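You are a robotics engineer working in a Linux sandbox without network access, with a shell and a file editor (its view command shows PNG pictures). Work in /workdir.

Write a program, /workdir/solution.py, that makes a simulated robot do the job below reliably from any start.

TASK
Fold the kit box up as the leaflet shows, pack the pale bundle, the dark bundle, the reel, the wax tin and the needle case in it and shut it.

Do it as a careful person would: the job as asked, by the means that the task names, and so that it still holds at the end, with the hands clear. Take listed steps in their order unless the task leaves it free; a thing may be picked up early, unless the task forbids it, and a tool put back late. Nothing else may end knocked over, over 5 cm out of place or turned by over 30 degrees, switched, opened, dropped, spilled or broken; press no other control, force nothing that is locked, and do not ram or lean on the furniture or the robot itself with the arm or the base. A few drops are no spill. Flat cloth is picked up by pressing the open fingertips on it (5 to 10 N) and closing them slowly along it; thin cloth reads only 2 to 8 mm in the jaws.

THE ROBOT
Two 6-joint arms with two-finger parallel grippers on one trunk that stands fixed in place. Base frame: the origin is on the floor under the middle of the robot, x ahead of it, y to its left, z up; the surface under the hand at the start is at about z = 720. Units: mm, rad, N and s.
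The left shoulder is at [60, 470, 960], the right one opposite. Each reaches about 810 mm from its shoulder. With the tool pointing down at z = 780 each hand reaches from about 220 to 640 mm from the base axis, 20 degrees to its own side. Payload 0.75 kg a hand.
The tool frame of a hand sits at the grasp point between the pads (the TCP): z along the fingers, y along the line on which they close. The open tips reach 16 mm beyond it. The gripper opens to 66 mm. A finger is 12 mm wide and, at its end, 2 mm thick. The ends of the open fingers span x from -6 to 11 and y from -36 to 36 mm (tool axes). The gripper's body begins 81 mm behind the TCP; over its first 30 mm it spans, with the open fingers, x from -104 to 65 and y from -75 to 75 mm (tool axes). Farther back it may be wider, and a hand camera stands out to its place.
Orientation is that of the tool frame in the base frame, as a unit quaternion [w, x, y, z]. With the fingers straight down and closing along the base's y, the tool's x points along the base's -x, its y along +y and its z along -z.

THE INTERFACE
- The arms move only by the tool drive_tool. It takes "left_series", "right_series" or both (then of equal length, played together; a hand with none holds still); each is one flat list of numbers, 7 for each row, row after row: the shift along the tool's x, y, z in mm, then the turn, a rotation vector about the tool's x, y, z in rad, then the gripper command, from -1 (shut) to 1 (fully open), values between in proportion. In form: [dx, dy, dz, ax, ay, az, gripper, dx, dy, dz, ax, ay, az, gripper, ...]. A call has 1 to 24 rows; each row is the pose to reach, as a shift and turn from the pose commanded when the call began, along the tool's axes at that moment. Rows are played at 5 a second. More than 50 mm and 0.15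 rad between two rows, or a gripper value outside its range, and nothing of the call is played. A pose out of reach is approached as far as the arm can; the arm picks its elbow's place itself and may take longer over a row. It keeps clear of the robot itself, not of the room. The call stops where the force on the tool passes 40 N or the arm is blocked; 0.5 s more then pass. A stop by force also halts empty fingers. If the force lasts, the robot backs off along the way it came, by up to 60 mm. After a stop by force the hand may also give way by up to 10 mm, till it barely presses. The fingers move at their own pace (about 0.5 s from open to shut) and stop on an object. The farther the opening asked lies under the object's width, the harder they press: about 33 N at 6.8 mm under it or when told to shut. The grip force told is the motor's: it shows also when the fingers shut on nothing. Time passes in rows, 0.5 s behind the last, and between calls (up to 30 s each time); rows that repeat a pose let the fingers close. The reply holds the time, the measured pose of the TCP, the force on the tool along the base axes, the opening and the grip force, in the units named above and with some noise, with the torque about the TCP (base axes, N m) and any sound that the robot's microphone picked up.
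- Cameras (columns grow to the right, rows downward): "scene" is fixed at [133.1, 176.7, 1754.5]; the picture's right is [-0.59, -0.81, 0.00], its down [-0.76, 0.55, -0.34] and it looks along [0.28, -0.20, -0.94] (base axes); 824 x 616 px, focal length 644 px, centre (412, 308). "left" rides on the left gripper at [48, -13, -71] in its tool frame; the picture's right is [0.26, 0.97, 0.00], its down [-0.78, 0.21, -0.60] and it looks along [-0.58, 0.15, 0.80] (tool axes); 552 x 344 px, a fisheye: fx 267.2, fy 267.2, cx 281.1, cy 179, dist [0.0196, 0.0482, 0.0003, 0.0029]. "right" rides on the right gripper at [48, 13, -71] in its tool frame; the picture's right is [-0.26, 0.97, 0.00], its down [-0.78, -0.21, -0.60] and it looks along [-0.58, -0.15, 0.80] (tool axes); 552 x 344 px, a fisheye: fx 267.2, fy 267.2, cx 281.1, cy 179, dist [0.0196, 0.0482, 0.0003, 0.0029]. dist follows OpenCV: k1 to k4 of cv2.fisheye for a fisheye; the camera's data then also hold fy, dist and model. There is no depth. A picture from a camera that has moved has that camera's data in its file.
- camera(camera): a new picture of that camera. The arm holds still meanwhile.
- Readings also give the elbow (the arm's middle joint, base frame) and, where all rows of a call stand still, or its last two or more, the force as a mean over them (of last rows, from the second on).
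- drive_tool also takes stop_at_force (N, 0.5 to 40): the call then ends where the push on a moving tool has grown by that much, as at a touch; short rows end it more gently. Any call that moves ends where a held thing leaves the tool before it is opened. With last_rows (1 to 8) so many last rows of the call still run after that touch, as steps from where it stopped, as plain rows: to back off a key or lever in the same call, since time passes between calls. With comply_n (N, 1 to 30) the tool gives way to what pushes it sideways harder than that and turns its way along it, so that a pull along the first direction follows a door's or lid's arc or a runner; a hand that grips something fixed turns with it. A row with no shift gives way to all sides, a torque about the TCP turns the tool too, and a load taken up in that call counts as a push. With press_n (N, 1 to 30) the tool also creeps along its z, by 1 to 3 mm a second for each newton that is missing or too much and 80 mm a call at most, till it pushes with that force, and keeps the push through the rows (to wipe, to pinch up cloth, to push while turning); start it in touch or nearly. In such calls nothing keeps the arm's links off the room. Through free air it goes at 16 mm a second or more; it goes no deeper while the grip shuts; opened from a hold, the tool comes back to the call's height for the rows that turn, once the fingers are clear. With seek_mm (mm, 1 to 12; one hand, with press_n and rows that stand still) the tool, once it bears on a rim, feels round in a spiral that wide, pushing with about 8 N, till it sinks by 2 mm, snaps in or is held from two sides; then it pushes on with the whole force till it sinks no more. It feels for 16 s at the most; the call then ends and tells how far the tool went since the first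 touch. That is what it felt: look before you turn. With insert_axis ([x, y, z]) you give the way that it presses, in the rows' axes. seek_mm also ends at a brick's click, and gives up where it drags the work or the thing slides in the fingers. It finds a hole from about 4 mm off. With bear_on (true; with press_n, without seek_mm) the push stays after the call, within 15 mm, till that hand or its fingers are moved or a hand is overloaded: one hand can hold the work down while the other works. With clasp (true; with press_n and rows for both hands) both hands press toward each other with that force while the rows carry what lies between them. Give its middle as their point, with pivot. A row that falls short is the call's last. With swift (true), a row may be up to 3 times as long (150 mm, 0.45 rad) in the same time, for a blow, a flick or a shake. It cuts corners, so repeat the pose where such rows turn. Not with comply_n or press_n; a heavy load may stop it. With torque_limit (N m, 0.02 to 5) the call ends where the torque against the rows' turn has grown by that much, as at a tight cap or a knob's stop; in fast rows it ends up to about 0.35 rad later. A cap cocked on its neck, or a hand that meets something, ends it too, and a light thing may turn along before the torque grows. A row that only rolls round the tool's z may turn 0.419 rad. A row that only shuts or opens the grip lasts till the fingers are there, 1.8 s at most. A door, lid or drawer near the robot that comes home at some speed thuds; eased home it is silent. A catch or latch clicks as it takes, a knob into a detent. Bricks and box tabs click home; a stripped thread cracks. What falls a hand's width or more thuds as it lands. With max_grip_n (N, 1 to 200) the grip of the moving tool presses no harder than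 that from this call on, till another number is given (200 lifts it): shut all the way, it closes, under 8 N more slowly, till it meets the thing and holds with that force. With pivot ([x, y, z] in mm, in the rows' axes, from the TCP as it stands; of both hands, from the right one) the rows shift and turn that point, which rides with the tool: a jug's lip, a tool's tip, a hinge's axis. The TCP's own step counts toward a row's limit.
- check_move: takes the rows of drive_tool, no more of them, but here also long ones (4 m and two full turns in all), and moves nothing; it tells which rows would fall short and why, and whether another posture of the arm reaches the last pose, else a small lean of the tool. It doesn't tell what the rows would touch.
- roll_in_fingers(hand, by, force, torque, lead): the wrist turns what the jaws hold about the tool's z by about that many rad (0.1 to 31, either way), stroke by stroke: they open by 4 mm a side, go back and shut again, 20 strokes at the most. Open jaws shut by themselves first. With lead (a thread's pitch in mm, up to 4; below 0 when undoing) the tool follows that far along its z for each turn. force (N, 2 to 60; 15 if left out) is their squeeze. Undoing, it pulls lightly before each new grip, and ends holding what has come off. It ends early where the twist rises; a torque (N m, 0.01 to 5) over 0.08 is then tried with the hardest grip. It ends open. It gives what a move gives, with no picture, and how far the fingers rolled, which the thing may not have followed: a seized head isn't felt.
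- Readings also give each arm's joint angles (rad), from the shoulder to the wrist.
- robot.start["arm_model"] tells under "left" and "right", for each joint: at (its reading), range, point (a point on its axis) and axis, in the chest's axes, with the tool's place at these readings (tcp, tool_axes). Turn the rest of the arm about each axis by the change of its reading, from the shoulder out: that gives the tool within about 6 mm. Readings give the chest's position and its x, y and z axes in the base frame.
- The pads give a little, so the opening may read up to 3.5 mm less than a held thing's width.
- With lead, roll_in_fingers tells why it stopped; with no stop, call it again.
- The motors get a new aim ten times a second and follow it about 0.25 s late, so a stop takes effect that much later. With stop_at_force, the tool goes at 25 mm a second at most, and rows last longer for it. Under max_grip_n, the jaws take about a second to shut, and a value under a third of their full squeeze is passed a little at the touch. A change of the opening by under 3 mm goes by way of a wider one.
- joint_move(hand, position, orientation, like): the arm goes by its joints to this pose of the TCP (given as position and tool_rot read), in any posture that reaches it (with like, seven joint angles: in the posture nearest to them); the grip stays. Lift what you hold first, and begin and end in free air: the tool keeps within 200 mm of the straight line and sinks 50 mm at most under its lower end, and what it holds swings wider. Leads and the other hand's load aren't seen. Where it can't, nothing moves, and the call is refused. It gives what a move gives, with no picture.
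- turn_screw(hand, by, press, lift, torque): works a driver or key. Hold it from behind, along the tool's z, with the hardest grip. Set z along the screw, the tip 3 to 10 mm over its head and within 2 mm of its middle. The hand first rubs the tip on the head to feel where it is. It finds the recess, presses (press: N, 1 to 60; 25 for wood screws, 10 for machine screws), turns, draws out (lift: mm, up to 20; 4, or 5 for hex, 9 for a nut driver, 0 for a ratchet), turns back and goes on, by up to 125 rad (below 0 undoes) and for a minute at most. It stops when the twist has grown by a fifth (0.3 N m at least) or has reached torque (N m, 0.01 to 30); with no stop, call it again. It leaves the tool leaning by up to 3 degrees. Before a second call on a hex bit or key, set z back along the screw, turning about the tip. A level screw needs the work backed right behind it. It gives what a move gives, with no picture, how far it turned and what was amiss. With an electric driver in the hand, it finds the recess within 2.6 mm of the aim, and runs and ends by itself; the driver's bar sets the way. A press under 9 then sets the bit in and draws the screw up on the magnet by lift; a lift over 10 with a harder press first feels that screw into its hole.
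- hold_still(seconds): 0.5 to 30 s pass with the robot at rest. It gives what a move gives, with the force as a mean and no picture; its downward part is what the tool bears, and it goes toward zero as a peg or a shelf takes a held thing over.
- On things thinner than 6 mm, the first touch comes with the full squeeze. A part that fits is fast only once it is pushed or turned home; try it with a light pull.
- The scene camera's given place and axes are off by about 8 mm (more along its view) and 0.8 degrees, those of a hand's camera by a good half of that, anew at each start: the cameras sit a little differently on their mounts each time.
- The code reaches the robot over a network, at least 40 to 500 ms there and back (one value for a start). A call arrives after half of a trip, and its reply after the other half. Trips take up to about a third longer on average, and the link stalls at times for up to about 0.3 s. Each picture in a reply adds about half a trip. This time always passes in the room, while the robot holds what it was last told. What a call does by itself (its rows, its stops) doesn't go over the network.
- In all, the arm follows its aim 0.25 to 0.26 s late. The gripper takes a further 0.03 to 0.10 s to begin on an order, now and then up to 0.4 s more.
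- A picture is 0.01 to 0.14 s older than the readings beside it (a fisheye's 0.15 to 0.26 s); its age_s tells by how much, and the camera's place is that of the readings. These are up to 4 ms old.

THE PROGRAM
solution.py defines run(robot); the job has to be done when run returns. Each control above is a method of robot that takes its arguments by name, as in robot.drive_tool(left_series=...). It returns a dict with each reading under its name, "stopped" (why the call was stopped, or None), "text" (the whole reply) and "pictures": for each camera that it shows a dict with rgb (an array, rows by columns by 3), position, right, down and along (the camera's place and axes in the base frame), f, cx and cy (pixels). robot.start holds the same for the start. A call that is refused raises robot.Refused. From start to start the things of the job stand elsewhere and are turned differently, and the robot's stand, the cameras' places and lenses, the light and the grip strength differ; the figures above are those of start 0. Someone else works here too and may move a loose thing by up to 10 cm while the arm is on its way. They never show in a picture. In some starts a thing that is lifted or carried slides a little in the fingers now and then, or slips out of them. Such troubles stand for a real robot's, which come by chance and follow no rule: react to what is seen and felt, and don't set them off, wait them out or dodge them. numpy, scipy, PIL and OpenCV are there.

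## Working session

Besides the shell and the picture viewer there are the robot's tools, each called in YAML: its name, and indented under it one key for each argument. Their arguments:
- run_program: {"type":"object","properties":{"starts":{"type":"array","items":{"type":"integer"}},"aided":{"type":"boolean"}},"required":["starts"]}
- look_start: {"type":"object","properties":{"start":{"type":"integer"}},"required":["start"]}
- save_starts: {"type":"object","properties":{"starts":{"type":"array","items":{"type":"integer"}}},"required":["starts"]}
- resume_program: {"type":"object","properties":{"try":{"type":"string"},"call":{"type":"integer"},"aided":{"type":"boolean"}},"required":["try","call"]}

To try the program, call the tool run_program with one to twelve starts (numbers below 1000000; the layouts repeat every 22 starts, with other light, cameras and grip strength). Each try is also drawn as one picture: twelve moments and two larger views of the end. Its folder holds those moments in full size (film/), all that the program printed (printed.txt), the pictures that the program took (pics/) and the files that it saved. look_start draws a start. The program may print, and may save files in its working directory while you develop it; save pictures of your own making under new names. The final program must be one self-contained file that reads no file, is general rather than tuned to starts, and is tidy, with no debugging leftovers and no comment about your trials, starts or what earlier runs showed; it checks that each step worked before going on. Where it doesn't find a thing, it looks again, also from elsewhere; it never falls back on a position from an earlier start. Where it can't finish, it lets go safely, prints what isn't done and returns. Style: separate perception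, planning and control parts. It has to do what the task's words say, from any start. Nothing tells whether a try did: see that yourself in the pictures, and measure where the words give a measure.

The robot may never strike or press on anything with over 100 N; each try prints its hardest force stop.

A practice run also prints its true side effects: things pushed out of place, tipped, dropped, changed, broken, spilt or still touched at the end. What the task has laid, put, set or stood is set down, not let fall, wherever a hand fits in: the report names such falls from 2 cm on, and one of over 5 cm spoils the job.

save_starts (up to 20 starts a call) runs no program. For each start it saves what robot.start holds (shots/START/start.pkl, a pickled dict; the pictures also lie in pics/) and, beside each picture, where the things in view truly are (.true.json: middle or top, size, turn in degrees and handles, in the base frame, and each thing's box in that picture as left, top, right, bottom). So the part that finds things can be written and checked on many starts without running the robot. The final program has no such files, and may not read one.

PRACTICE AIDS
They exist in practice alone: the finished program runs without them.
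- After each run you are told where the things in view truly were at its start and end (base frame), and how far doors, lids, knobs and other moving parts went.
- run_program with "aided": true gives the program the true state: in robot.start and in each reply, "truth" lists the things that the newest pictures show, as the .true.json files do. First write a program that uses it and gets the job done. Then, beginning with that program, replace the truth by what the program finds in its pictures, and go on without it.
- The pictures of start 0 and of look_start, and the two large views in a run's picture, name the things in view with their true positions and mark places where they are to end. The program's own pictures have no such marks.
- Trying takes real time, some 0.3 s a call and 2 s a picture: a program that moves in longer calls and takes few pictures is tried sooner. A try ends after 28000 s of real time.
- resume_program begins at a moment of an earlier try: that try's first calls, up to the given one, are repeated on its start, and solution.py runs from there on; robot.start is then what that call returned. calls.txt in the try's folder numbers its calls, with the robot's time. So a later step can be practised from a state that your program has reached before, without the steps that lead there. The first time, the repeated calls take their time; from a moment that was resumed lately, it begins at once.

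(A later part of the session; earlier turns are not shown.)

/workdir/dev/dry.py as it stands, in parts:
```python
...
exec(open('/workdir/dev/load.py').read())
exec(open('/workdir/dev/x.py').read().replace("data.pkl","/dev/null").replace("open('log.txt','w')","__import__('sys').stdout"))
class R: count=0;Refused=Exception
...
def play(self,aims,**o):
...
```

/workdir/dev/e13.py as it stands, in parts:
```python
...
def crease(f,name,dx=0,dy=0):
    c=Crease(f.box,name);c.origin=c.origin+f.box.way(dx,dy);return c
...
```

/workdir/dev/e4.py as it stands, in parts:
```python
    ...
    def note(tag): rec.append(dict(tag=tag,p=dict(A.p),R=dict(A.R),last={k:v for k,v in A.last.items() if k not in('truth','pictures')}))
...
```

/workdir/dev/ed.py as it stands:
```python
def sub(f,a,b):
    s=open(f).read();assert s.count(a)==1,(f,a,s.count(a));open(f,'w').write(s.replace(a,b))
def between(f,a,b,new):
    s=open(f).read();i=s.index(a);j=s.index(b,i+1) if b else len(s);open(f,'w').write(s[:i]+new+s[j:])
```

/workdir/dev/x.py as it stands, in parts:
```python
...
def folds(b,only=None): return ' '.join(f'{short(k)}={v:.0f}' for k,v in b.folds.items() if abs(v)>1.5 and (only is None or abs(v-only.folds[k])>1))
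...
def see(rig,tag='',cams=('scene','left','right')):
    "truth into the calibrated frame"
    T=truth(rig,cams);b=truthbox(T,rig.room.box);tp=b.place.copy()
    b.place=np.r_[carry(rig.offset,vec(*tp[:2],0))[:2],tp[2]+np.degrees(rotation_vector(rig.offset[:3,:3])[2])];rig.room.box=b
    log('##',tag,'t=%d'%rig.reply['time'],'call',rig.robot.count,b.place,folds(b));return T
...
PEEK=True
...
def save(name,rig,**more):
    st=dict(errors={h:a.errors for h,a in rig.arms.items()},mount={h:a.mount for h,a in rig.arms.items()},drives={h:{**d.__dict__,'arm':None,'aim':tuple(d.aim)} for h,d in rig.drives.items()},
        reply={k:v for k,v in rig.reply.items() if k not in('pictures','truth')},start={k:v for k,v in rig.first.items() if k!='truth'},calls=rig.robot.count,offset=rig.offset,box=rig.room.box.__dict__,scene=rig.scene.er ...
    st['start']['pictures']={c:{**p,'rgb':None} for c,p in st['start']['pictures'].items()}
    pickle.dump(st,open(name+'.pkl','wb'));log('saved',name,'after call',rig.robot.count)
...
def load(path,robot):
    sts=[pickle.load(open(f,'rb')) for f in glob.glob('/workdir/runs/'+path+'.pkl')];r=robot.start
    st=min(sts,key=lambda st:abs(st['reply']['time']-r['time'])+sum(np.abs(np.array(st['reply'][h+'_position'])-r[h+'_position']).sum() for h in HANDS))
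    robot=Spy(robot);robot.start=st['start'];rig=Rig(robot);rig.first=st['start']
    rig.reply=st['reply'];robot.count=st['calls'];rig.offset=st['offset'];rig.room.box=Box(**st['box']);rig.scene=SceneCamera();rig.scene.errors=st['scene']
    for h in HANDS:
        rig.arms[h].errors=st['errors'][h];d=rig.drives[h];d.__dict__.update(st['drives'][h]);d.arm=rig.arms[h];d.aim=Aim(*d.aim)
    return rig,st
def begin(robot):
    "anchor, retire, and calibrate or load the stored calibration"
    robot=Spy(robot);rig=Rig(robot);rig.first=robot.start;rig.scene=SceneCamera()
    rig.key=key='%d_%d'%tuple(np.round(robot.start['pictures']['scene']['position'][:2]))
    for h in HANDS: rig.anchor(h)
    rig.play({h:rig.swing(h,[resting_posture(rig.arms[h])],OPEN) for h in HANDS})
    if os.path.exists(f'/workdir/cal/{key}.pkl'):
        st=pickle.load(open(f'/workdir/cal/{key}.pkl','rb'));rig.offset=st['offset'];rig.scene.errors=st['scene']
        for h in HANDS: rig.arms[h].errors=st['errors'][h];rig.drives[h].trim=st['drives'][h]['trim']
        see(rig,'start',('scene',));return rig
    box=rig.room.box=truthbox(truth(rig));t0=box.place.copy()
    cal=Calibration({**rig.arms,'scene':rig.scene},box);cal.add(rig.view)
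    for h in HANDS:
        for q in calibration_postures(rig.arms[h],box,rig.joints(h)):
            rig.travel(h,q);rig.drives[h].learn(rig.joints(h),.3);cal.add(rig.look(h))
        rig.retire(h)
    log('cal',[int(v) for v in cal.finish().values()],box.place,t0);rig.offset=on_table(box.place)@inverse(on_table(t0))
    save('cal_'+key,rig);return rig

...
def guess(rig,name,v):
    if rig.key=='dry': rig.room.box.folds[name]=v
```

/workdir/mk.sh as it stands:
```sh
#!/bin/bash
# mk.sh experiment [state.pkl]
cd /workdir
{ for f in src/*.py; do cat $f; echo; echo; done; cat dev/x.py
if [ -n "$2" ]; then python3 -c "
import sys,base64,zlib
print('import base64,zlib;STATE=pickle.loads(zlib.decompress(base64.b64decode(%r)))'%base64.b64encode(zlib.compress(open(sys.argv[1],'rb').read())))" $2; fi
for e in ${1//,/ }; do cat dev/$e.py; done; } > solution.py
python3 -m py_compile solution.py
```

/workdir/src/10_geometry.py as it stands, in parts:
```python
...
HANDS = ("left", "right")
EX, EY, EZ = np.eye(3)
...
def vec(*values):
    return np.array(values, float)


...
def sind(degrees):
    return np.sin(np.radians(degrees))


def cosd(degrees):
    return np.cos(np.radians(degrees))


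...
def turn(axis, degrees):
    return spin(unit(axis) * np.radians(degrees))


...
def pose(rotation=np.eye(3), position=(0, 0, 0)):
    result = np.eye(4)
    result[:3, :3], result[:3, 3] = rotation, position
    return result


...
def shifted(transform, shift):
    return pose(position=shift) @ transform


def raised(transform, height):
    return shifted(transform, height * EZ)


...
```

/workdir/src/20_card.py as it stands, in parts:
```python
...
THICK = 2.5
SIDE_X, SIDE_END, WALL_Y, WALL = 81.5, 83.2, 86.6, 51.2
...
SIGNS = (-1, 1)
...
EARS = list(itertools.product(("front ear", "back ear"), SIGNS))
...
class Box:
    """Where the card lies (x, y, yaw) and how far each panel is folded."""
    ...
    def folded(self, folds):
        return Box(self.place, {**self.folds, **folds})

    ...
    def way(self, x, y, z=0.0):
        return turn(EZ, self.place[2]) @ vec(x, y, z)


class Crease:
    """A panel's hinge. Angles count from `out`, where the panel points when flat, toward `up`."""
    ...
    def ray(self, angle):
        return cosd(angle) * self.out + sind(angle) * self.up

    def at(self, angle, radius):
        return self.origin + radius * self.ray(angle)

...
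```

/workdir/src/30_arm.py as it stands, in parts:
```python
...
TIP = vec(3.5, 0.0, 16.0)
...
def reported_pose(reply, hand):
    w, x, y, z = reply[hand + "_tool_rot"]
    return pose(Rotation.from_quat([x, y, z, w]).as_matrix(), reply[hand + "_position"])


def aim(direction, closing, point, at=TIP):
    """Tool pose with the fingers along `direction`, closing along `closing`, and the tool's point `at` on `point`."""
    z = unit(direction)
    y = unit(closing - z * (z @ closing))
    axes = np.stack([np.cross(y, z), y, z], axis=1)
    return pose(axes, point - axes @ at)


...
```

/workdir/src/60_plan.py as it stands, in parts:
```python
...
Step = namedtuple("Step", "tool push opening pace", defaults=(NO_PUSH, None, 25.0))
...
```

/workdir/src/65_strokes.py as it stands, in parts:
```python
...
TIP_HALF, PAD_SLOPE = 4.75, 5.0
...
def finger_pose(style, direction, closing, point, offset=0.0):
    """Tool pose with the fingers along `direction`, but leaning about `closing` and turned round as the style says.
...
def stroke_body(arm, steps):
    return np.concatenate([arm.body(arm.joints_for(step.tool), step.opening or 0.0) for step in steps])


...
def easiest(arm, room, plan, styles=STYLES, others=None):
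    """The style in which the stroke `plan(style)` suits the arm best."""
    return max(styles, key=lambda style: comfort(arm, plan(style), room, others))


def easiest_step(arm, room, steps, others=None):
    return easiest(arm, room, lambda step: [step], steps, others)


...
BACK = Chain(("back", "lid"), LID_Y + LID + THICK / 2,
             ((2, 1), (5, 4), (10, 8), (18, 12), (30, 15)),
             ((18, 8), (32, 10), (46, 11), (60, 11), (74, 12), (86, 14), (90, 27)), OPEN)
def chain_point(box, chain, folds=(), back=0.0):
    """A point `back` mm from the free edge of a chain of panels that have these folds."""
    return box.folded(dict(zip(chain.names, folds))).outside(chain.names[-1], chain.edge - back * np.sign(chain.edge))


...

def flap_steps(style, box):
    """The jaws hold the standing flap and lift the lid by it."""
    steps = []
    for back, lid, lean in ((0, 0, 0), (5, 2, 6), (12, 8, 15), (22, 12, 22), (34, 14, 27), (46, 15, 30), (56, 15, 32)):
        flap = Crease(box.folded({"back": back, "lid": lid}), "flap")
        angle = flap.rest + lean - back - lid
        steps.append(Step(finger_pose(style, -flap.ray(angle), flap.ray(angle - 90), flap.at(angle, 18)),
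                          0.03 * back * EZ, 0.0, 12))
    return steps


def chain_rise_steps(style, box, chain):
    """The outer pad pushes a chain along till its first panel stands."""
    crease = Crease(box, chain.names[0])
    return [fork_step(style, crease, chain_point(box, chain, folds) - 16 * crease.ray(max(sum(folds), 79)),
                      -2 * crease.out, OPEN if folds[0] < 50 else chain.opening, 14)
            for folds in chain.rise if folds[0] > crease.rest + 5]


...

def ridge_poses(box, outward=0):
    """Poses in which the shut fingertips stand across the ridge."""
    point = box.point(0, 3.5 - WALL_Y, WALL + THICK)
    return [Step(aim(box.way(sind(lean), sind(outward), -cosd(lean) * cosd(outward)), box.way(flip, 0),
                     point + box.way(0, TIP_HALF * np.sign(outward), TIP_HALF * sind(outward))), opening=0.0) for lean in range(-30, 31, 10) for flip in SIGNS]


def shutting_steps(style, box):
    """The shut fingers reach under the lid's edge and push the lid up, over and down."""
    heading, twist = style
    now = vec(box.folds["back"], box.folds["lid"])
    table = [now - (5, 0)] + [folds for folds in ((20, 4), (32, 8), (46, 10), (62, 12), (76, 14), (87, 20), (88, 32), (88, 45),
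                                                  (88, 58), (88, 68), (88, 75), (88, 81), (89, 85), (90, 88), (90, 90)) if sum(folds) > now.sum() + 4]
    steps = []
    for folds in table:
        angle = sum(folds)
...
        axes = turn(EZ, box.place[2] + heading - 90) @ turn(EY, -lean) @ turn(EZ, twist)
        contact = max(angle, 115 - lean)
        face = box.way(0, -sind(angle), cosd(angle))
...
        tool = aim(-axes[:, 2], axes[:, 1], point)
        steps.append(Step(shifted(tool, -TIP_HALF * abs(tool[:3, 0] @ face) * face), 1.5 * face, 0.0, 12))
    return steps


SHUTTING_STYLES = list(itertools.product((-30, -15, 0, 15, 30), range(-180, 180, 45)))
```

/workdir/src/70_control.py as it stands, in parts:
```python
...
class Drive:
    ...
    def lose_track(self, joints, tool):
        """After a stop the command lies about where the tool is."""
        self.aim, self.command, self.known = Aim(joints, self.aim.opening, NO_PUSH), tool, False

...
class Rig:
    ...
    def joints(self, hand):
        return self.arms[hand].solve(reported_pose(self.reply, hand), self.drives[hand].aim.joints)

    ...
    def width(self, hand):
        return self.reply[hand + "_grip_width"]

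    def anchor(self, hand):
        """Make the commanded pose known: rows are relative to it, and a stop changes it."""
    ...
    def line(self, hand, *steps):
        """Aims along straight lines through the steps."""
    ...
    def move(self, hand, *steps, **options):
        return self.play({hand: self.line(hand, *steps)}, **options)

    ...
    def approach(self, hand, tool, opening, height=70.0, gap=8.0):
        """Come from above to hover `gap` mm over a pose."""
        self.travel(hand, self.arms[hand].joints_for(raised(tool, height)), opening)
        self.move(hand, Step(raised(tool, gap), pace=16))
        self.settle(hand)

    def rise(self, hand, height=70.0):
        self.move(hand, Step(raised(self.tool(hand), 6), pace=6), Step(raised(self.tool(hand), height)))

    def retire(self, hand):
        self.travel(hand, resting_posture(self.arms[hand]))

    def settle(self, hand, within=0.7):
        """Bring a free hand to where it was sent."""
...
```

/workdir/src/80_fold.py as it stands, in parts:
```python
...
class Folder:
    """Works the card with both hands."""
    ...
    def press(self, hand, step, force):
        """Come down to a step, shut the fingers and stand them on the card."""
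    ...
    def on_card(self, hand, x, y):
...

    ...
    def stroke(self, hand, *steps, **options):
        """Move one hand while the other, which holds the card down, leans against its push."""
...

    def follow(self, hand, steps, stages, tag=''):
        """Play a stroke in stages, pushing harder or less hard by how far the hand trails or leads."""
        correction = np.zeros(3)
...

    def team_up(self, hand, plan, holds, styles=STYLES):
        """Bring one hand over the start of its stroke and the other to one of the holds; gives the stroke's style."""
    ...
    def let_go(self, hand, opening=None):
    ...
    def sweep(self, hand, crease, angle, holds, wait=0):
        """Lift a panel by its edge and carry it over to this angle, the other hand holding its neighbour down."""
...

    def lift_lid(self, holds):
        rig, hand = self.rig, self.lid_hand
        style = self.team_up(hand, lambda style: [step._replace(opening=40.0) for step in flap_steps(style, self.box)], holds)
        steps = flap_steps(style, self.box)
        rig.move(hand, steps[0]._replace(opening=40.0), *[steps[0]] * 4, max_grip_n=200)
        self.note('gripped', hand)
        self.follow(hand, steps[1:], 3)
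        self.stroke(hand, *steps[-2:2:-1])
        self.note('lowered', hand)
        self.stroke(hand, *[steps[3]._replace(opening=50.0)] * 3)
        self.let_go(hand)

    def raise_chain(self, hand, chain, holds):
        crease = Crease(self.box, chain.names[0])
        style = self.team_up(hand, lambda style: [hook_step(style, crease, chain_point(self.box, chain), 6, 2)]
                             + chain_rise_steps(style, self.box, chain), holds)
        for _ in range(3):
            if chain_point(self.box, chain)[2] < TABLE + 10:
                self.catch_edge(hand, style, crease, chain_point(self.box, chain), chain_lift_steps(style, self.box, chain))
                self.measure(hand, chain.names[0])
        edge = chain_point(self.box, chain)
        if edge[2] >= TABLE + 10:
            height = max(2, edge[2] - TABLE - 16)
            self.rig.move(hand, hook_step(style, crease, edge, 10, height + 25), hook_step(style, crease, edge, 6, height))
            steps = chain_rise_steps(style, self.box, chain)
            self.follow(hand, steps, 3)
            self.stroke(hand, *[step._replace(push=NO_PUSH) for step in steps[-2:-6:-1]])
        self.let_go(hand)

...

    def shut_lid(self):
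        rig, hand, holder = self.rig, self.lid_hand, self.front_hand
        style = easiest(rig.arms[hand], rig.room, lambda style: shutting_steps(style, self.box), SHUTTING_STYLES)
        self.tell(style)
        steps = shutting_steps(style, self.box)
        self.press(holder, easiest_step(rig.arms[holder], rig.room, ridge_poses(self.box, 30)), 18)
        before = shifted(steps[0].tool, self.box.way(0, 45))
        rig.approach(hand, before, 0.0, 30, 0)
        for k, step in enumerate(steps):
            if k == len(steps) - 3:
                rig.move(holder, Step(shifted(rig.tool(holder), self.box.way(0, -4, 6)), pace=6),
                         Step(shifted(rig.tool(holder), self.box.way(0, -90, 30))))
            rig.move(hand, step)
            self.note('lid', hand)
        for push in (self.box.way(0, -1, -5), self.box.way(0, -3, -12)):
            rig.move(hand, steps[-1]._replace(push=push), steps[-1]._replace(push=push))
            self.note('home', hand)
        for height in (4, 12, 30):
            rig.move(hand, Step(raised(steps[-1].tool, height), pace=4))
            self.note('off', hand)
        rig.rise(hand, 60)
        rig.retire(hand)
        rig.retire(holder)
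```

```bash
cd /workdir; python3 - <<'E'
exec(open('dev/ed.py').read())
between('src/65_strokes.py',"def flap_steps","def chain_rise_steps",'''def flap_steps(style, box):
    """The jaws take the flap, which leans outward, and lift the lid by it."""
    def step(back, lid, direction, radius=20, opening=0.0):
        flap, angle = Crease(box.folded({"back": back, "lid": lid}), "flap"), direction - back - lid
        tool = finger_pose(style, -flap.ray(angle), flap.ray(angle - 90), flap.at(angle, radius))
        return Step(tool, min(0.03 * back, 1) * EZ, opening, 12)

    first = box.folds["back"], box.folds["lid"], max(sum(box.folds[name] for name in ("back", "lid", "flap")), 58)
    table = ((5, 2, 68), (12, 8, 80), (22, 12, 92), (34, 14, 103), (46, 15, 112), (58, 15, 118), (68, 15, 120))
    return [step(*first, 55, 34.0), step(*first, 20, 34.0), step(*first)] + [step(*row) for row in table if row[0] > first[0]]


''')
between('src/65_strokes.py',"def ridge_poses","SHUTTING_STYLES",'''def ridge_poses(box, outward=0):
    """Poses in which the shut fingertips stand across the ridge."""
    point = box.point(0, 3.5 - WALL_Y, WALL + THICK)
    return [Step(aim(box.way(sind(lean), sind(outward), -cosd(lean) * cosd(outward)), box.way(flip, 0), point), opening=0.0)
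            for lean in range(-30, 31, 10) for flip in SIGNS]


RAISING = ((20, 4), (32, 8), (46, 10), (62, 12), (76, 14), (88, 18), (90, 30), (90, 43), (90, 53))
TUCKING = ((63, 20, 36), (63, 55, 28), (63, 80, 27), (63, 104, 26), (70, 107, 24), (76, 105, 21), (80, 100, 17))


def lid_step(style, box, folds, force=1.5):
    """The shut fingers hold the lid at these folds: from under its edge at first, later by its face."""
    (heading, twist), angle = style, sum(folds)
    lean = np.interp(angle, (20, 90, 180), (46, 40, 33))
    axes = turn(EZ, box.place[2] + heading - 90) @ turn(EY, -lean) @ turn(EZ, twist)
    contact, face = max(angle, 115 - lean), box.way(0, -sind(angle), cosd(angle))
    point = chain_point(box, BACK, folds) - np.interp(angle, (70, 135), (28, 80)) * box.way(0, cosd(contact), sind(contact))
    tool = aim(-axes[:, 2], axes[:, 1], point)
    return Step(shifted(tool, -TIP_HALF * abs(tool[:3, 0] @ face) * face), force * face, 0.0, 12)


def raising_steps(style, box):
    now = vec(box.folds["back"], box.folds["lid"])
    return [lid_step(style, box, folds) for folds in [now - (5, 0)] + [row for row in RAISING if sum(row) > now.sum() + 4]]


def tuck_step(axes, box, lid, angle, radius):
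    """The fingertips hold the flap at this angle, `radius` from its crease."""
    flap = Crease(box.folded({"back": 90, "lid": lid}), "flap")
    face = flap.ray(angle + 90)
    point = flap.at(angle, radius) - (THICK / 2 + TIP_HALF * abs(axes[:, 0] @ face)) * face
    return Step(pose(axes, point - axes @ TIP), np.interp(angle, (55, 100), (0, 5)) * face, 0.0, 7)


''')
between('src/80_fold.py',"    def lift_lid","    def raise_chain",'''    def lift_lid(self, holds):
        rig, hand = self.rig, self.lid_hand
        style = self.team_up(hand, lambda style: flap_steps(style, self.box), holds)
        over, around, grip, *steps = flap_steps(style, self.box)
        rig.move(hand, over, around, *[grip] * 4, max_grip_n=200)
        self.note('gripped', hand)
        self.follow(hand, steps, 3)
        self.stroke(hand, *steps[-2:-5:-1])
        self.note('lowered', hand)
        self.stroke(hand, *[steps[-4]._replace(opening=50.0)] * 3)
        self.let_go(hand)

''')
between('src/80_fold.py',"    def shut_lid",None,'''    def shut_lid(self):
        rig, hand, holder, box = self.rig, self.lid_hand, self.front_hand, self.box
        style = easiest(rig.arms[hand], rig.room, lambda style: raising_steps(style, box) + [lid_step(style, box, (90, 90))],
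                        SHUTTING_STYLES)
        steps, hold = raising_steps(style, box), easiest_step(rig.arms[holder], rig.room, ridge_poses(box, 32))
        self.press(holder, hold, 18)
        rig.approach(hand, shifted(steps[0].tool, box.way(0, 50)), 0.0, 30, 0)
        rig.move(hand, *steps)
        self.note('raised', hand)
        tucks = [tuck_step(hold.tool[:3, :3], box, *row) for row in TUCKING]
        rig.move(holder, Step(shifted(rig.tool(holder), box.way(0, -3, 6)), pace=6),
                 Step(shifted(rig.tool(holder), box.way(0, -35, 20))), Step(shifted(tucks[0].tool, box.way(0, -22, 0))))
        self.note('away', holder)
        for (lid, angle, _), tuck in zip(TUCKING, tucks):
            rig.play({hand: rig.line(hand, lid_step(style, box, (90, lid), np.interp(angle, (55, 100), (1.5, 5)))),
                      holder: rig.line(holder, tuck)})
            self.note('tuck', holder)
            self.note('lid', hand)
        rig.move(holder, Step(shifted(rig.tool(holder), box.way(0, -8, 3)), pace=5), Step(shifted(rig.tool(holder), box.way(0, -70, 30))))
        for lid, force in ((85, 5), (90, 6), (90, 12)):
            rig.move(hand, *[lid_step(style, box, (90, lid), force)] * 2)
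            self.note('home', hand)
        for height in (4, 12, 30):
            rig.move(hand, Step(raised(lid_step(style, box, (90, 90)).tool, height), pace=4))
            self.note('off', hand)
        rig.rise(hand, 60)
        rig.retire(hand)
        rig.retire(holder)
''')
sub('dev/x.py',"def begin(robot):",'''def reload(path,robot,calls):
    "a saved state at another moment"
    rig,st=load(path,robot);rig.reply=robot.start;rig.robot.count=calls;rig.key=''
    for h in HANDS:
        d=rig.drives[h];d.aim=d.aim._replace(opening=rig.width(h));d.lose_track(rig.joints(h),reported_pose(rig.reply,h));rig.anchor(h)
    see(rig,'resumed');return rig
def begin(robot):''')
E
cat > dev/e18.py <<'E'
def run(robot):
    global PEEK
    if robot: rig=reload('033_*/s6',robot,722);rig.room.box.folds['flap']=0
    else: rig=begin(robot);rig.room.box=Box((391,-68,-2),{('side',-1):90,('side',1):90,**dict.fromkeys(EARS,90),'front':90,'ridge':90,'inner':90,('wing',-1):90,('wing',1):90})
    f=Folder(rig);WALLS=['front','ridge',('side',-1),('side',1)]+EARS
    rig.room.spared=WALLS+[('wing',-1),('wing',1)]
    f.sweep('left',Crease(f.box,'flap'),103,[h for y in(160,185) for h in f.on_card('right',0,y)],0);guess(rig,'flap',55);see(rig,'flap',('scene',));save('s6',rig)
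    if f.box.folds['flap']<40: return
    rig.room.spared=WALLS
    f.lift_lid([h for y in(-40,-20,0) for h in f.on_card('right',0,y)]);guess(rig,'back',25);guess(rig,'lid',1);see(rig,'lifted');save('s7',rig)
    if f.box.folds['back']<10: return
    rig.room.spared=[];PEEK=2
    f.shut_lid();see(rig,'shut');save('s9',rig)
    if robot: rig.robot.hold_still(seconds=30);see(rig,'later')
E
python3 dev/dry.py e18 -v | cut -c1-150; ./mk.sh e18
```

```text
   Style(lean=15, flip=1) 34.0
  down       {'step': 0.63, 'marginr': (0.16, 1), 'hands': 85, 'roomr': 20, 'marginl': (0.46, 1), 'rooml': 57} t=13
  shove      {'step': 0.28, 'marginl': (0.46, 1), 'hands': 84, 'rooml': 57, 'marginr': (0.16, 1), 'roomr': 20} t=15
  shove      {'step': 0.15, 'marginl': (0.45, 1), 'hands': 82, 'rooml': 57, 'marginr': (0.16, 1), 'roomr': 20} t=15
  shove      {'step': 0.15, 'marginl': (0.45, 1), 'hands': 81, 'rooml': 57, 'marginr': (0.16, 1), 'roomr': 20} t=16
  shove      {'step': 0.15, 'marginl': (0.45, 1), 'hands': 80, 'rooml': 57, 'marginr': (0.16, 1), 'roomr': 20} t=17
   offset -2.2723516554358343e-13 1.1368683772161603e-13
  lifted     {'step': 0.32, 'marginl': (0.46, 1), 'hands': 73, 'rooml': 60, 'marginr': (0.16, 1), 'roomr': 20} t=20
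   2         {'step': 0.42, 'marginl': (0.45, 1), 'hands': 73, 'rooml': 59, 'marginr': (0.16, 1), 'roomr': 20} t=25
   5         {'step': 0.13, 'marginl': (0.48, 1), 'hands': 67, 'rooml': 69, 'marginr': (0.16, 1), 'roomr': 20} t=26
   8         {'step': 0.19, 'marginl': (0.49, 1), 'hands': 61, 'rooml': 75, 'marginr': (0.16, 1), 'roomr': 20} t=28
   11        {'step': 0.06, 'marginl': (0.48, 1), 'hands': 57, 'rooml': 76, 'marginr': (0.16, 1), 'roomr': 20} t=29
   14        {'step': 0.0, 'marginl': (0.48, 1), 'hands': 57, 'rooml': 76, 'marginr': (0.16, 1), 'roomr': 20} t=30
flap         {'step': 0.67, 'marginl': (0.48, 1), 'hands': 60, 'rooml': 70, 'marginr': (0.16, 1), 'roomr': 20} t=42
   Style(lean=-20, flip=1) 22.0
  gripped    {'step': 0.68, 'marginr': (0.39, 1), 'hands': 263, 'roomr': 18, 'marginl': (0.19, 4), 'rooml': 32} t=57
   2         {'step': 0.39, 'marginl': (-0.05, 4), 'hands': 172, 'rooml': 47, 'marginr': (0.39, 1), 'roomr': 18} t=60
   4         {'step': 0.27, 'marginl': (0.61, 1), 'hands': 123, 'rooml': 152, 'marginr': (0.39, 1), 'roomr': 18} t=63
   6         {'step': 0.23, 'marginl': (-0.25, 2), 'hands': 74, 'rooml': 172, 'marginr': (0.39, 1), 'roomr': 18} t=65
  lowered    {'step': 0.29, 'marginl': (0.14, 2), 'hands': 83, 'rooml': 176, 'marginr': (0.39, 1), 'roomr': 18} t=68
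lifted       {'step': 0.64, 'marginl': (0.78, 1), 'hands': 142, 'rooml': 176, 'marginr': (0.39, 1), 'roomr': 18} t=79
  raised     {'step': 0.72, 'marginr': (0.58, 1), 'hands': 62, 'roomr': 68, 'marginl': (0.32, 4), 'rooml': 27} t=103
  away       {'step': 0.49, 'marginr': (0.59, 1), 'hands': 62, 'roomr': 70} t=105
  tuck       {'step': 0.22, 'marginl': (0.33, 4), 'hands': 60, 'rooml': 76, 'marginr': (0.74, 4), 'roomr': 150} t=107
  lid        {} t=107
  tuck       {'step': 0.11, 'marginl': (0.33, 4), 'hands': 47, 'rooml': 76, 'marginr': (0.7, 4), 'roomr': 130} t=108
  lid        {} t=108
  tuck       {'step': 0.15, 'marginl': (0.33, 4), 'hands': 39, 'rooml': 76, 'marginr': (0.68, 4), 'roomr': 122} t=110
  lid        {} t=110
  tuck       {'step': 0.15, 'marginl': (0.33, 4), 'hands': 31, 'rooml': 76, 'marginr': (0.67, 4), 'roomr': 113} t=111
  lid        {} t=111
  tuck       {'step': 0.22, 'marginl': (0.33, 4), 'hands': 27, 'rooml': 68, 'marginr': (0.64, 4), 'roomr': 99} t=112
  lid        {} t=112
  tuck       {'step': 0.17, 'marginl': (0.33, 4), 'hands': 26, 'rooml': 61, 'marginr': (0.61, 1), 'roomr': 86} t=113
  lid        {} t=113
  tuck       {'step': 0.12, 'marginl': (0.33, 4), 'hands': 27, 'rooml': 56, 'marginr': (0.6, 1), 'roomr': 79} t=115
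  lid        {} t=115
  home       {'step': 0.45, 'marginr': (0.61, 1), 'hands': 33, 'roomr': 80, 'marginl': (0.33, 1), 'rooml': 49} t=117
  home       {'step': 0.18, 'marginl': (0.31, 1), 'hands': 97, 'rooml': 43} t=119
  home       {'step': 0.26, 'marginl': (0.31, 1), 'hands': 97, 'rooml': 43} t=120
  off        {'step': 0.65, 'marginl': (0.32, 1), 'hands': 96, 'rooml': 45} t=121
  off        {'step': 0.08, 'marginl': (0.33, 1), 'hands': 95, 'rooml': 51} t=122
  off        {'step': 0.07, 'marginl': (0.34, 1), 'hands': 93, 'rooml': 58} t=124
shut         {'step': 0.67, 'marginl': (0.37, 1), 'hands': 93, 'rooml': 76, 'marginr': (0.7, 4), 'roomr': 119} t=134
```

```bash
cd /workdir; python3 - <<'E'
exec(open('dev/ed.py').read())
sub('src/65_strokes.py',"((5, 2, 68), (12, 8, 80), (22, 12, 92), (34, 14, 103), (46, 15, 112), (58, 15, 118), (68, 15, 120))","((5, 2, 74), (12, 8, 85), (22, 12, 95), (34, 14, 103), (46, 15, 108), (55, 15, 110), (63, 15, 111))")
sub('src/80_fold.py',"""        style = easiest(rig.arms[hand], rig.room, lambda style: raising_steps(style, box) + [lid_step(style, box, (90, 90))],
                        SHUTTING_STYLES)
        steps, hold = raising_steps(style, box), easiest_step(rig.arms[holder], rig.room, ridge_poses(box, 32))
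""","""        hold = easiest_step(rig.arms[holder], rig.room, ridge_poses(box, 40))
        tucks = [tuck_step(hold.tool[:3, :3], box, *row) for row in TUCKING]
        style = easiest(rig.arms[hand], rig.room, lambda style: raising_steps(style, box) + [lid_step(style, box, (90, 80))],
                        SHUTTING_STYLES, stroke_body(rig.arms[holder], tucks[-3:]))
        steps = raising_steps(style, box)
        self.tell(style)
""")
sub('src/80_fold.py',"""        tucks = [tuck_step(hold.tool[:3, :3], box, *row) for row in TUCKING]
        rig.move(holder, Step(shifted(rig.tool(holder), box.way(0, -3""","""        rig.move(holder, Step(shifted(rig.tool(holder), box.way(0, -3""")
E
python3 dev/dry.py e18 -v | cut -c1-150 | tail -n +14 | grep -v '{}'; ./mk.sh e18
```

```text
flap         {'step': 0.67, 'marginl': (0.48, 1), 'hands': 60, 'rooml': 70, 'marginr': (0.16, 1), 'roomr': 20} t=42
   Style(lean=-10, flip=1) 10.0
  gripped    {'step': 0.68, 'marginr': (0.42, 1), 'hands': 271, 'roomr': 34, 'marginl': (0.27, 4), 'rooml': 37} t=57
   2         {'step': 0.61, 'marginl': (0.17, 4), 'hands': 191, 'rooml': 56, 'marginr': (0.42, 1), 'roomr': 34} t=60
   4         {'step': 0.22, 'marginl': (0.57, 4), 'hands': 121, 'rooml': 163, 'marginr': (0.42, 1), 'roomr': 34} t=63
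   6         {'step': 0.23, 'marginl': (0.13, 2), 'hands': 80, 'rooml': 213, 'marginr': (0.42, 1), 'roomr': 34} t=65
  lowered    {'step': 0.26, 'marginl': (0.27, 2), 'hands': 85, 'rooml': 191, 'marginr': (0.42, 1), 'roomr': 34} t=68
lifted       {'step': 0.68, 'marginl': (0.66, 4), 'hands': 158, 'rooml': 191, 'marginr': (0.42, 1), 'roomr': 34} t=79
   (0, 90)
  raised     {'step': 0.67, 'marginr': (0.56, 1), 'hands': 95, 'roomr': 55, 'marginl': (0.4, 1), 'rooml': 25} t=101
  away       {'step': 0.49, 'marginr': (0.57, 1), 'hands': 96, 'roomr': 57} t=103
  tuck       {'step': 0.21, 'marginl': (0.35, 1), 'hands': 107, 'rooml': 77, 'marginr': (0.73, 4), 'roomr': 137} t=105
  tuck       {'step': 0.11, 'marginl': (0.35, 1), 'hands': 93, 'rooml': 77, 'marginr': (0.69, 4), 'roomr': 117} t=106
  tuck       {'step': 0.16, 'marginl': (0.35, 1), 'hands': 83, 'rooml': 77, 'marginr': (0.68, 4), 'roomr': 108} t=107
  tuck       {'step': 0.15, 'marginl': (0.35, 1), 'hands': 74, 'rooml': 77, 'marginr': (0.66, 1), 'roomr': 103} t=109
  tuck       {'step': 0.22, 'marginl': (0.33, 1), 'hands': 70, 'rooml': 73, 'marginr': (0.63, 1), 'roomr': 86} t=110
  tuck       {'step': 0.18, 'marginl': (0.3, 1), 'hands': 69, 'rooml': 71, 'marginr': (0.6, 1), 'roomr': 72} t=111
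  tuck       {'step': 0.12, 'marginl': (0.29, 1), 'hands': 68, 'rooml': 69, 'marginr': (0.58, 1), 'roomr': 65} t=112
  home       {'step': 0.45, 'marginr': (0.59, 1), 'hands': 73, 'roomr': 67, 'marginl': (0.27, 1), 'rooml': 65} t=115
  home       {'step': 0.19, 'marginl': (0.25, 1), 'hands': 145, 'rooml': 59} t=116
  home       {'step': 0.25, 'marginl': (0.25, 1), 'hands': 145, 'rooml': 59} t=118
  off        {'step': 0.63, 'marginl': (0.26, 1), 'hands': 144, 'rooml': 61} t=119
  off        {'step': 0.06, 'marginl': (0.26, 1), 'hands': 141, 'rooml': 65} t=120
  off        {'step': 0.07, 'marginl': (0.28, 1), 'hands': 137, 'rooml': 71} t=122
shut         {'step': 0.68, 'marginl': (0.31, 1), 'hands': 134, 'rooml': 81, 'marginr': (0.73, 4), 'roomr': 105} t=132
```

resume_program:
  try: "033_start13"
  call: 722
  aided: true

```text
start 13: the program ran to its end; ended at 1275 s after 189 calls; force stops 0; side effects: none; picture: runs/038_start13/film.png
truly, at the start (base frame, mm): kit box middle [479.0, -29.0, 721.0], turned 11.0 degrees; pale bundle middle [573.0, 300.0, 732.0], turned -73.0 degrees; kit box inside top [479.0, -27.0, 723.0], turned 11.0 degrees; dark bundle middle [463.0, 393.0, 732.0], turned -102.0 degrees; reel middle [625.0, -388.0, 732.0], turned 42.0 degrees; wax tin middle [649.0, -262.0, 730.0], turned -130.0 degrees; needle case middle [340.0, -301.0, 729.0], turned -179.0 degrees; kit box inner wall middle [512.0, -195.0, 721.0], turned to -0.0 degrees (shut 90.0, open 0.0); kit box wall top middle [506.0, -168.0, 721.0], turned to -0.0 degrees (shut 90.0, open 0.0); kit box left front ear middle [396.0, -160.0, 721.0], turned to -0.0 degrees (shut 90.0, open 0.0); kit box front wall middle [501.0, -139.0, 721.0], turned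 to -0.0 degrees (shut 90.0, open 0.0); kit box left back ear middle [353.0, 60.0, 721.0], turned to 0.0 degrees (shut 90.0, open 0.0); kit box left lid wing middle [342.0, 171.0, 721.0], turned to 0.0 degrees (shut 90.0, open 0.0); kit box right front ear middle [606.0, -119.0, 721.0], turned to -0.0 degrees (shut 90.0, open 0.0); kit box back wall middle [458.0, 81.0, 721.0], turned to -0.0 degrees (shut 90.0, open 0.0); kit box lid middle [437.0, 186.0, 721.0], turned to 0.0 degrees (shut 90.0, open 0.0)
truly, at the end (base frame, mm): kit box middle [382.0, -79.0, 721.0], turned -2.0 degrees; pale bundle middle [573.0, 300.0, 732.0], turned -73.0 degrees; kit box inside top [382.0, -78.0, 723.0], turned -2.0 degrees; dark bundle middle [463.0, 393.0, 732.0], turned -102.0 degrees; reel middle [625.0, -388.0, 732.0], turned 42.0 degrees; wax tin middle [649.0, -262.0, 730.0], turned -130.0 degrees; needle case middle [340.0, -301.0, 729.0], turned -179.0 degrees; kit box wall top middle [379.0, -163.0, 773.0], turned to 89.9 degrees (shut 90.0, open 0.0); kit box front wall middle [379.0, -166.0, 747.0], turned to 89.4 degrees (shut 90.0, open 0.0); kit box inner wall middle [379.0, -159.0, 747.0], turned to 89.3 degrees (shut 90.0, open 0.0); pale slat middle [463.0, -606.0, 748.0], turned -90.0 degrees; gift tray middle [450.0, 585.0, 734.0], turned -90.0 degrees; pale slat middle [463.0, -658.0, 748.0], turned -89.0 degrees; kit box left side middle [301.0, -76.0, 747.0], turned to 91.3 degrees (shut 90.0, open 0.0); kit box lid flap middle [385.0, -17.0, 936.0], turned to 21.1 degrees (shut 90.0, open 0.0); kit box lid middle [386.0, 17.0, 840.0], turned to 53.6 degrees (shut 90.0, open 0.0)
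truly, parts that move: kit box inner wall turns from 90 (shut) to 0 (open) degrees: -0 at the start, -0 to 89.3 on the way, 89.3 at the end; kit box wall top turns from 90 (shut) to 0 (open) degrees: -0 at the start, -0 to 90 on the way, 89.9 at the end; kit box left front ear turns from 90 (shut) to 0 (open) degrees: -0 at the start, -0 to -0 on the way, -0 at the end; kit box front wall turns from 90 (shut) to 0 (open) degrees: -0 at the start, -0 to 90.5 on the way, 89.4 at the end; kit box left back ear turns from 90 (shut) to 0 (open) degrees: 0 at the start, 0 to 92 on the way, 91.8 at the end; kit box left lid wing turns from 90 (shut) to 0 (open) degrees: 0 at the start, 0 to 164.8 on the way, 90 at the end; kit box right front ear turns from 90 (shut) to 0 (open) degrees: -0 at the start, -0 to 90.9 on the way, 90.3 at the end; kit box back wall turns from 90 (shut) to 0 (open) degrees: -0 at the start, -0.2 to 90.5 on the way, 78.5 at the end
```

```bash
cd /workdir; cat runs/038_start13/log.txt | sed 's/front=89 ridge=90 inner=89//; s/sL=.*//' | cut -c1-200
```

```text
## resumed t=1046 call 729 [391.5 -67.7  -2.2]  
   Style(lean=15, flip=1) 34.0
  down     l [ -5.3 316.9   4.4] lag [-0.7  1.  -0.3] F [-4  3 15] w 65.8 | holder [-0.1 -1.6  0.2] #745 
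  shove    l [ -5.4 313.1   4.6] lag [-0.1 -2.3  0.2] F [-6 12 13] w 66.0 | holder [-0.2 -1.7 -0.1] #747 
  shove    l [ -6.4 308.3   4.6] lag [-1.  -3.3 -0. ] F [-6 14 11] w 66.0 | holder [-0.2 -1.8 -0.2] #749 
   offset -1.6389557456316317 -0.11507270083552612
  lifted   l [-14.7 278.8  34.7] lag [ -8.3 -19.5   1.7] F [-1  0 -6] w 65.7 | holder [-0.2 -1.6 -0.1] #751 flap=8
## measure t=1078 call 754 [390.8 -68.9  -2.1]  flap=8 
  down     l [ -4.3 319.    4.2] lag [-0.6  2.3 -0.4] F [-6  3 14] w 65.8 | holder [-0.3 -1.7  0.1] #756 
  shove    l [ -6.2 309.    4.4] lag [-1.9 -8.5  0.2] F [-7 10 10] w 66.0 | holder [-0.3 -1.8 -0. ] #758 
   offset -1.7317195381026858 -0.2855852279252531
  lifted   l [ -6.6 294.8  32.3] lag [-0.4 -4.6 -0.5] F [ 1  5 -4] w 66.0 | holder [-0.3 -1.7 -0.1] #760 flap=50
## measure t=1087 call 763 [390.8 -68.9  -2.1]  flap=21 
   2       l [ -6.3 301.   19.9] lag [-2.5 -0.8  0.2] F [-1  5 -6] w 66.0 | holder [-0.3 -1.9  0.1] #766 flap=36
   5       l [ -5.4 292.8  29.1] lag [-1.6 -0.9 -0.2] F [-1  3 -6] w 58.4 | holder [-0.3 -2.   0. ] #768 flap=58
   8       l [ -4.5 281.8  34.7] lag [-0.7 -3.5  0.6] F [-4  6  1] w 46.4 | holder [-0.3 -2.   0. ] #770 flap=83
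   11      l [ -4.2 281.3  33.6] lag [-0.4  1.3  0.1] F [-7  8  6] w 33.1 | holder [-0.3 -2.   0. ] #772 flap=96
   14      l [ -3.7 280.1  32.9] lag [ 0.1  0.1 -0.7] F [-7  7  5] w 33.1 | holder [-0.3 -2.  -0.1] #774 flap=98
## measure t=1101 call 778 [390.8 -69.1  -2.2]  flap=51 
## measure t=1107 call 782 [389.8 -71.5  -2.1]  flap=51 
## flap t=1111 call 784 [389.5 -71.6  -2.1]  flap=51 
saved s6 after call 784
   Style(lean=-10, flip=1) 10.0
  gripped  l [  6.  310.2  18.3] lag [ 1.4 -1.4 -0.7] F [-5  2  4] w 1.8 | holder [ 0.2 -0.2  0.3] #800 flap=57
   2       l [  6.2 265.4 132.7] lag [ 1.6 -1.8  0.4] F [-6  6 -2] w 1.8 | holder [ 0.1 -0.2  0.3] #802 flap=60 lid=12
   4       l [  5.5 195.6 198.6] lag [ 0.9  0.9 -1.7] F [-7 11 -4] w 1.8 | holder [ 0.1 -0.1  0.3] #804 flap=48 lid=12
   6       l [  5.5 138.4 224. ] lag [ 0.8  2.1 -1.5] F [-9 16 -8] w 1.8 | holder [ 0.1 -0.1  0.3] #806 flap=35 lid=9
  lowered  l [  5.  232.7 171.6] lag [ 0.3 -0.6  0.4] F [ 11 -11  -2] w 1.8 | holder [ 0.1 -0.1  0.3] #808 flap=56 lid=4
## measure t=1156 call 812 [389.4 -71.2  -2. ]  back=19 flap=51 
## measure t=1161 call 816 [388.8 -72.2  -2.1]  back=19 flap=51 
## lifted t=1168 call 822 [388.8 -72.2  -2.2]  back=19 flap=51 
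saved s7 after call 822
   (0, 45)
  raised   l [ -1.9  20.  103.4] lag [-1.9 -0.3 -0.7] F [-7  8  3] w 0.0 | holder [ 1.3  0.1 -0. ] #840 lid=53 back=90
  away     r [  -1.4 -115.9  133.2] lag [-1.4 -0.3 -2.2] F [ 2  1 -6] w 0.0 | holder [-2.3 -0.7 -1.5] #843 lid=53 back=90
  tuck     r [ -1.9 -94.8 133.3] lag [-1.9 -1.1 -2.2] F [-6 -3  3] w 0.0 | holder [-2.6  0.8 -0.9] #846 lid=63 back=90
  lid      l [-2.6 13.3 91.3] lag [-2.6  0.8 -0.9] F [-8  9  3] w 0.0 #848 lid=63 back=90
  tuck     r [ -1.1 -85.8 113.9] lag [-1.1 -1.6 -1.3] F [-5 -5  4] w 0.0 | holder [-2.6  0.5 -1.7] #851 lid=63 flap=54 back=90
  lid      l [-2.6 13.  90.5] lag [-2.6  0.5 -1.7] F [-6  8  3] w 0.0 #853 lid=63 flap=54 back=90
  tuck     r [ -2.8 -76.6 104.4] lag [-2.8 -0.1 -1.8] F [-5 -5  4] w 0.0 | holder [-3.6  1.  -5.1] #856 flap=63 lid=66 back=90
  lid      l [-3.6 13.5 87. ] lag [-3.6  1.  -5.1] F [-8 10  2] w 0.0 | holder [-2.8 -0.1 -1.8] #858 flap=63 lid=66 back=90
  tuck     r [ -3.2 -64.4 102.4] lag [-3.2  3.9  0.4] F [-6 -6  3] w 0.0 | holder [-4.6  1.1 -7.5] #861 lid=74 flap=60 back=87
  lid      l [-4.6 13.6 84.7] lag [-4.6  1.1 -7.5] F [-9 10  3] w 0.0 | holder [-3.2  3.9  0.4] #863 lid=74 flap=60 back=87
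  tuck     r [ -5.9 -62.6  87.9] lag [-5.9  9.7  3.5] F [1 0 4] w 0.0 | holder [-7.2  0.8 -8.5] #866 lid=78 back=90
  lid      l [-7.2  9.1 74.7] lag [-7.2  0.8 -8.5] F [-7  8  4] w 0.0 #868 lid=78 back=90
  tuck     r [ -6.7 -65.2  74.8] lag [-6.7 10.7  4.1] F [1 1 4] w 0.0 | holder [-4.3  0.8 -9.2] #871 lid=83 back=90
  lid      l [-4.3  6.4 65.9] lag [-4.3  0.8 -9.2] F [-9 11  2] w 0.0 #873 lid=83 back=90
  tuck     r [ -6.4 -68.1  66.2] lag [-6.4 10.5  2.5] F [0 0 3] w 0.0 | holder [-4.4  2.  -7.8] #876 lid=86 flap=43 back=90
  lid      l [-4.4  6.3 61.8] lag [-4.4  2.  -7.8] F [-6  8  5] w 0.0 #878 lid=86 flap=43 back=90
  home     l [-2.3  3.8 60.1] lag [-2.3  0.7 -2.5] F [-6  7  8] w 0.0 #882 lid=87 flap=32 back=90
  home     l [-0.3  1.6 58.6] lag [-0.3 -1.   3.1] F [-10  12  14] w 0.0 #885 lid=87 flap=20 back=90
  home     l [-0.4  1.6 57.1] lag [-0.4 -1.   1.6] F [-4  5 15] w 0.0 #888 lid=89 flap=2 back=90
  off      l [-0.7  2.6 59.7] lag [-0.7  0.   0.1] F [ 7 -9 -5] w 0.0 #891 lid=88 flap=21 back=89
  off      l [ 0.1  1.4 70.2] lag [ 0.1 -1.1  2.7] F [ 7 -8 -5] w 0.0 #894 lid=82 flap=21 back=88
  off      l [-1.6  3.4 84.9] lag [-1.6  0.8 -0.6] F [ 3 -3 -6] w 0.0 #897 lid=75 flap=21 back=86
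## shut t=1241 call 905 [392.8 -71.9  -1.7]  back=19 lid=54 flap=21 
saved s9 after call 905
## later t=1274 call 911 [392.8 -71.9  -1.7]  back=19 lid=54 flap=21 
```

```bash
cd /workdir; python3 - <<'E'
exec(open('dev/ed.py').read())
between('src/65_strokes.py',"def tuck_step","SHUTTING_STYLES",'''def tucking_poses(box):
    """Poses on the ridge's inner edge in which the fingers' side slopes steeply into the box."""
    poses = []
    for side, outward in ((1, 22), (-1, 31)):
        poses += [step._replace(tool=shifted(step.tool, box.way(0, 3.8, TIP_HALF * sind(outward))))
                  for step in ridge_poses(box, outward) if side * step.tool[:3, 0] @ box.way(0, 1) > 0]
    return poses


''')
sub('src/65_strokes.py',"TUCKING = ((63, 20, 36), (63, 55, 28), (63, 80, 27), (63, 104, 26), (70, 107, 24), (76, 105, 21), (80, 100, 17))\n","")
between('src/80_fold.py',"    def shut_lid",None,'''    def shut_lid(self):
        rig, hand, holder, box = self.rig, self.lid_hand, self.front_hand, self.box
        arm, helper = rig.arms[hand], rig.arms[holder]

        def plan(style):
            return raising_steps(style, box) + [lid_step(style, box, (90, 80))]

        style = easiest(arm, rig.room, plan, SHUTTING_STYLES)
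        for _ in range(2):
            tuck = easiest_step(helper, rig.room, tucking_poses(box), stroke_body(arm, plan(style)[-1:]))
            style = easiest(arm, rig.room, plan, SHUTTING_STYLES, stroke_body(helper, [tuck]))
        hold = max(ridge_poses(box, 40), key=lambda step: np.trace(step.tool[:3, :3].T @ tuck.tool[:3, :3]))
        steps = raising_steps(style, box)
        self.tell(style, tuck.tool[:3, :3])
        self.press(holder, hold, 18)
        rig.approach(hand, shifted(steps[0].tool, box.way(0, 50)), 0.0, 30, 0)
        rig.move(hand, *steps)
        self.note('raised', hand)
        rig.move(holder, Step(shifted(rig.tool(holder), box.way(0, -3, 6)), pace=6), Step(shifted(hold.tool, box.way(0, -45, 10))))
        rig.move(hand, lid_step(style, box, (90, 62)), lid_step(style, box, (90, 70)))
        self.note('lid', hand)
        rig.move(holder, Step(shifted(tuck.tool, box.way(0, -42, 4))))
        rig.settle(holder)
        for gap, force in ((24, 1), (16, 2), (8, 3), (0, 4)):
            rig.play({hand: rig.line(hand, lid_step(style, box, (90, 70), 1.5 + force)),
                      holder: rig.line(holder, Step(shifted(tuck.tool, box.way(0, -gap, 4)), box.way(0, force), pace=5))})
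            self.note('tuck', holder)
        rig.move(holder, Step(tuck.tool, box.way(0, 4, -10), pace=3))
        self.note('stand', holder)
        for lid in (75, 80):
            rig.move(hand, lid_step(style, box, (90, lid), 5))
            self.note('lid', hand)
        rig.move(holder, Step(shifted(rig.tool(holder), box.way(0, -6, 5)), pace=5), Step(shifted(rig.tool(holder), box.way(0, -70, 30))))
        for lid, force in ((85, 5), (90, 6), (90, 12)):
            rig.move(hand, *[lid_step(style, box, (90, lid), force)] * 2)
            self.note('home', hand)
        for height in (4, 12, 30):
            rig.move(hand, Step(raised(lid_step(style, box, (90, 90)).tool, height), pace=4))
            self.note('off', hand)
        rig.rise(hand, 60)
        rig.retire(hand)
        rig.retire(holder)
''')
E
cat > dev/e17.py <<'E'
PEEK=2
def run(robot):
    if robot: rig,st=load('038_*/s7',robot);rig.key=''
    else: rig=begin(robot);rig.room.box=Box((391,-68,-2),{('side',-1):90,('side',1):90,**dict.fromkeys(EARS,90),'front':90,'ridge':90,'inner':90,('wing',-1):90,('wing',1):90,'flap':53,'back':15})
    f=Folder(rig);rig.room.spared=[]
    f.shut_lid();see(rig,'shut');save('s9',rig)
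    if robot: rig.robot.hold_still(seconds=30);see(rig,'later')
E
python3 dev/dry.py e17 -v | cut -c1-150 | grep -v '{}'; ./mk.sh e17
```

```text
   (15, 45) [[ 0.   1.  -0.2]
 [ 0.9  0.   0.4]
 [ 0.4 -0.2 -0.9]]
  raised     {'step': 0.68, 'marginr': (0.56, 1), 'hands': 110, 'roomr': 42, 'marginl': (0.32, 4), 'rooml': 10} t=23
  lid        {'step': 0.43, 'marginr': (0.56, 1), 'hands': 110, 'roomr': 44, 'marginl': (0.33, 4), 'rooml': 81} t=26
  tuck       {'step': 0.79, 'marginr': (0.61, 4), 'hands': 96, 'roomr': 67, 'marginl': (0.33, 4), 'rooml': 81} t=29
  tuck       {'step': 0.11, 'marginl': (0.33, 4), 'hands': 89, 'rooml': 81, 'marginr': (0.61, 1), 'roomr': 92} t=31
  tuck       {'step': 0.11, 'marginl': (0.33, 4), 'hands': 81, 'rooml': 81, 'marginr': (0.6, 1), 'roomr': 89} t=32
  tuck       {'step': 0.11, 'marginl': (0.33, 4), 'hands': 74, 'rooml': 81, 'marginr': (0.59, 1), 'roomr': 86} t=33
  stand      {'step': 0.18, 'marginr': (0.58, 1), 'hands': 73, 'roomr': 82} t=34
  lid        {'step': 0.14, 'marginl': (0.34, 4), 'hands': 72, 'rooml': 75} t=35
  lid        {'step': 0.15, 'marginl': (0.34, 4), 'hands': 72, 'rooml': 68} t=36
  home       {'step': 0.46, 'marginr': (0.59, 1), 'hands': 76, 'roomr': 86, 'marginl': (0.33, 1), 'rooml': 62} t=39
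  home       {'step': 0.19, 'marginl': (0.31, 1), 'hands': 131, 'rooml': 56} t=40
  home       {'step': 0.26, 'marginl': (0.31, 1), 'hands': 131, 'rooml': 56} t=41
  off        {'step': 0.64, 'marginl': (0.31, 1), 'hands': 131, 'rooml': 58} t=42
  off        {'step': 0.05, 'marginl': (0.32, 1), 'hands': 131, 'rooml': 62} t=44
  off        {'step': 0.07, 'marginl': (0.34, 1), 'hands': 131, 'rooml': 71} t=45
shut         {'step': 0.66, 'marginl': (0.37, 1), 'hands': 129, 'rooml': 88, 'marginr': (0.69, 4), 'roomr': 129} t=55
```

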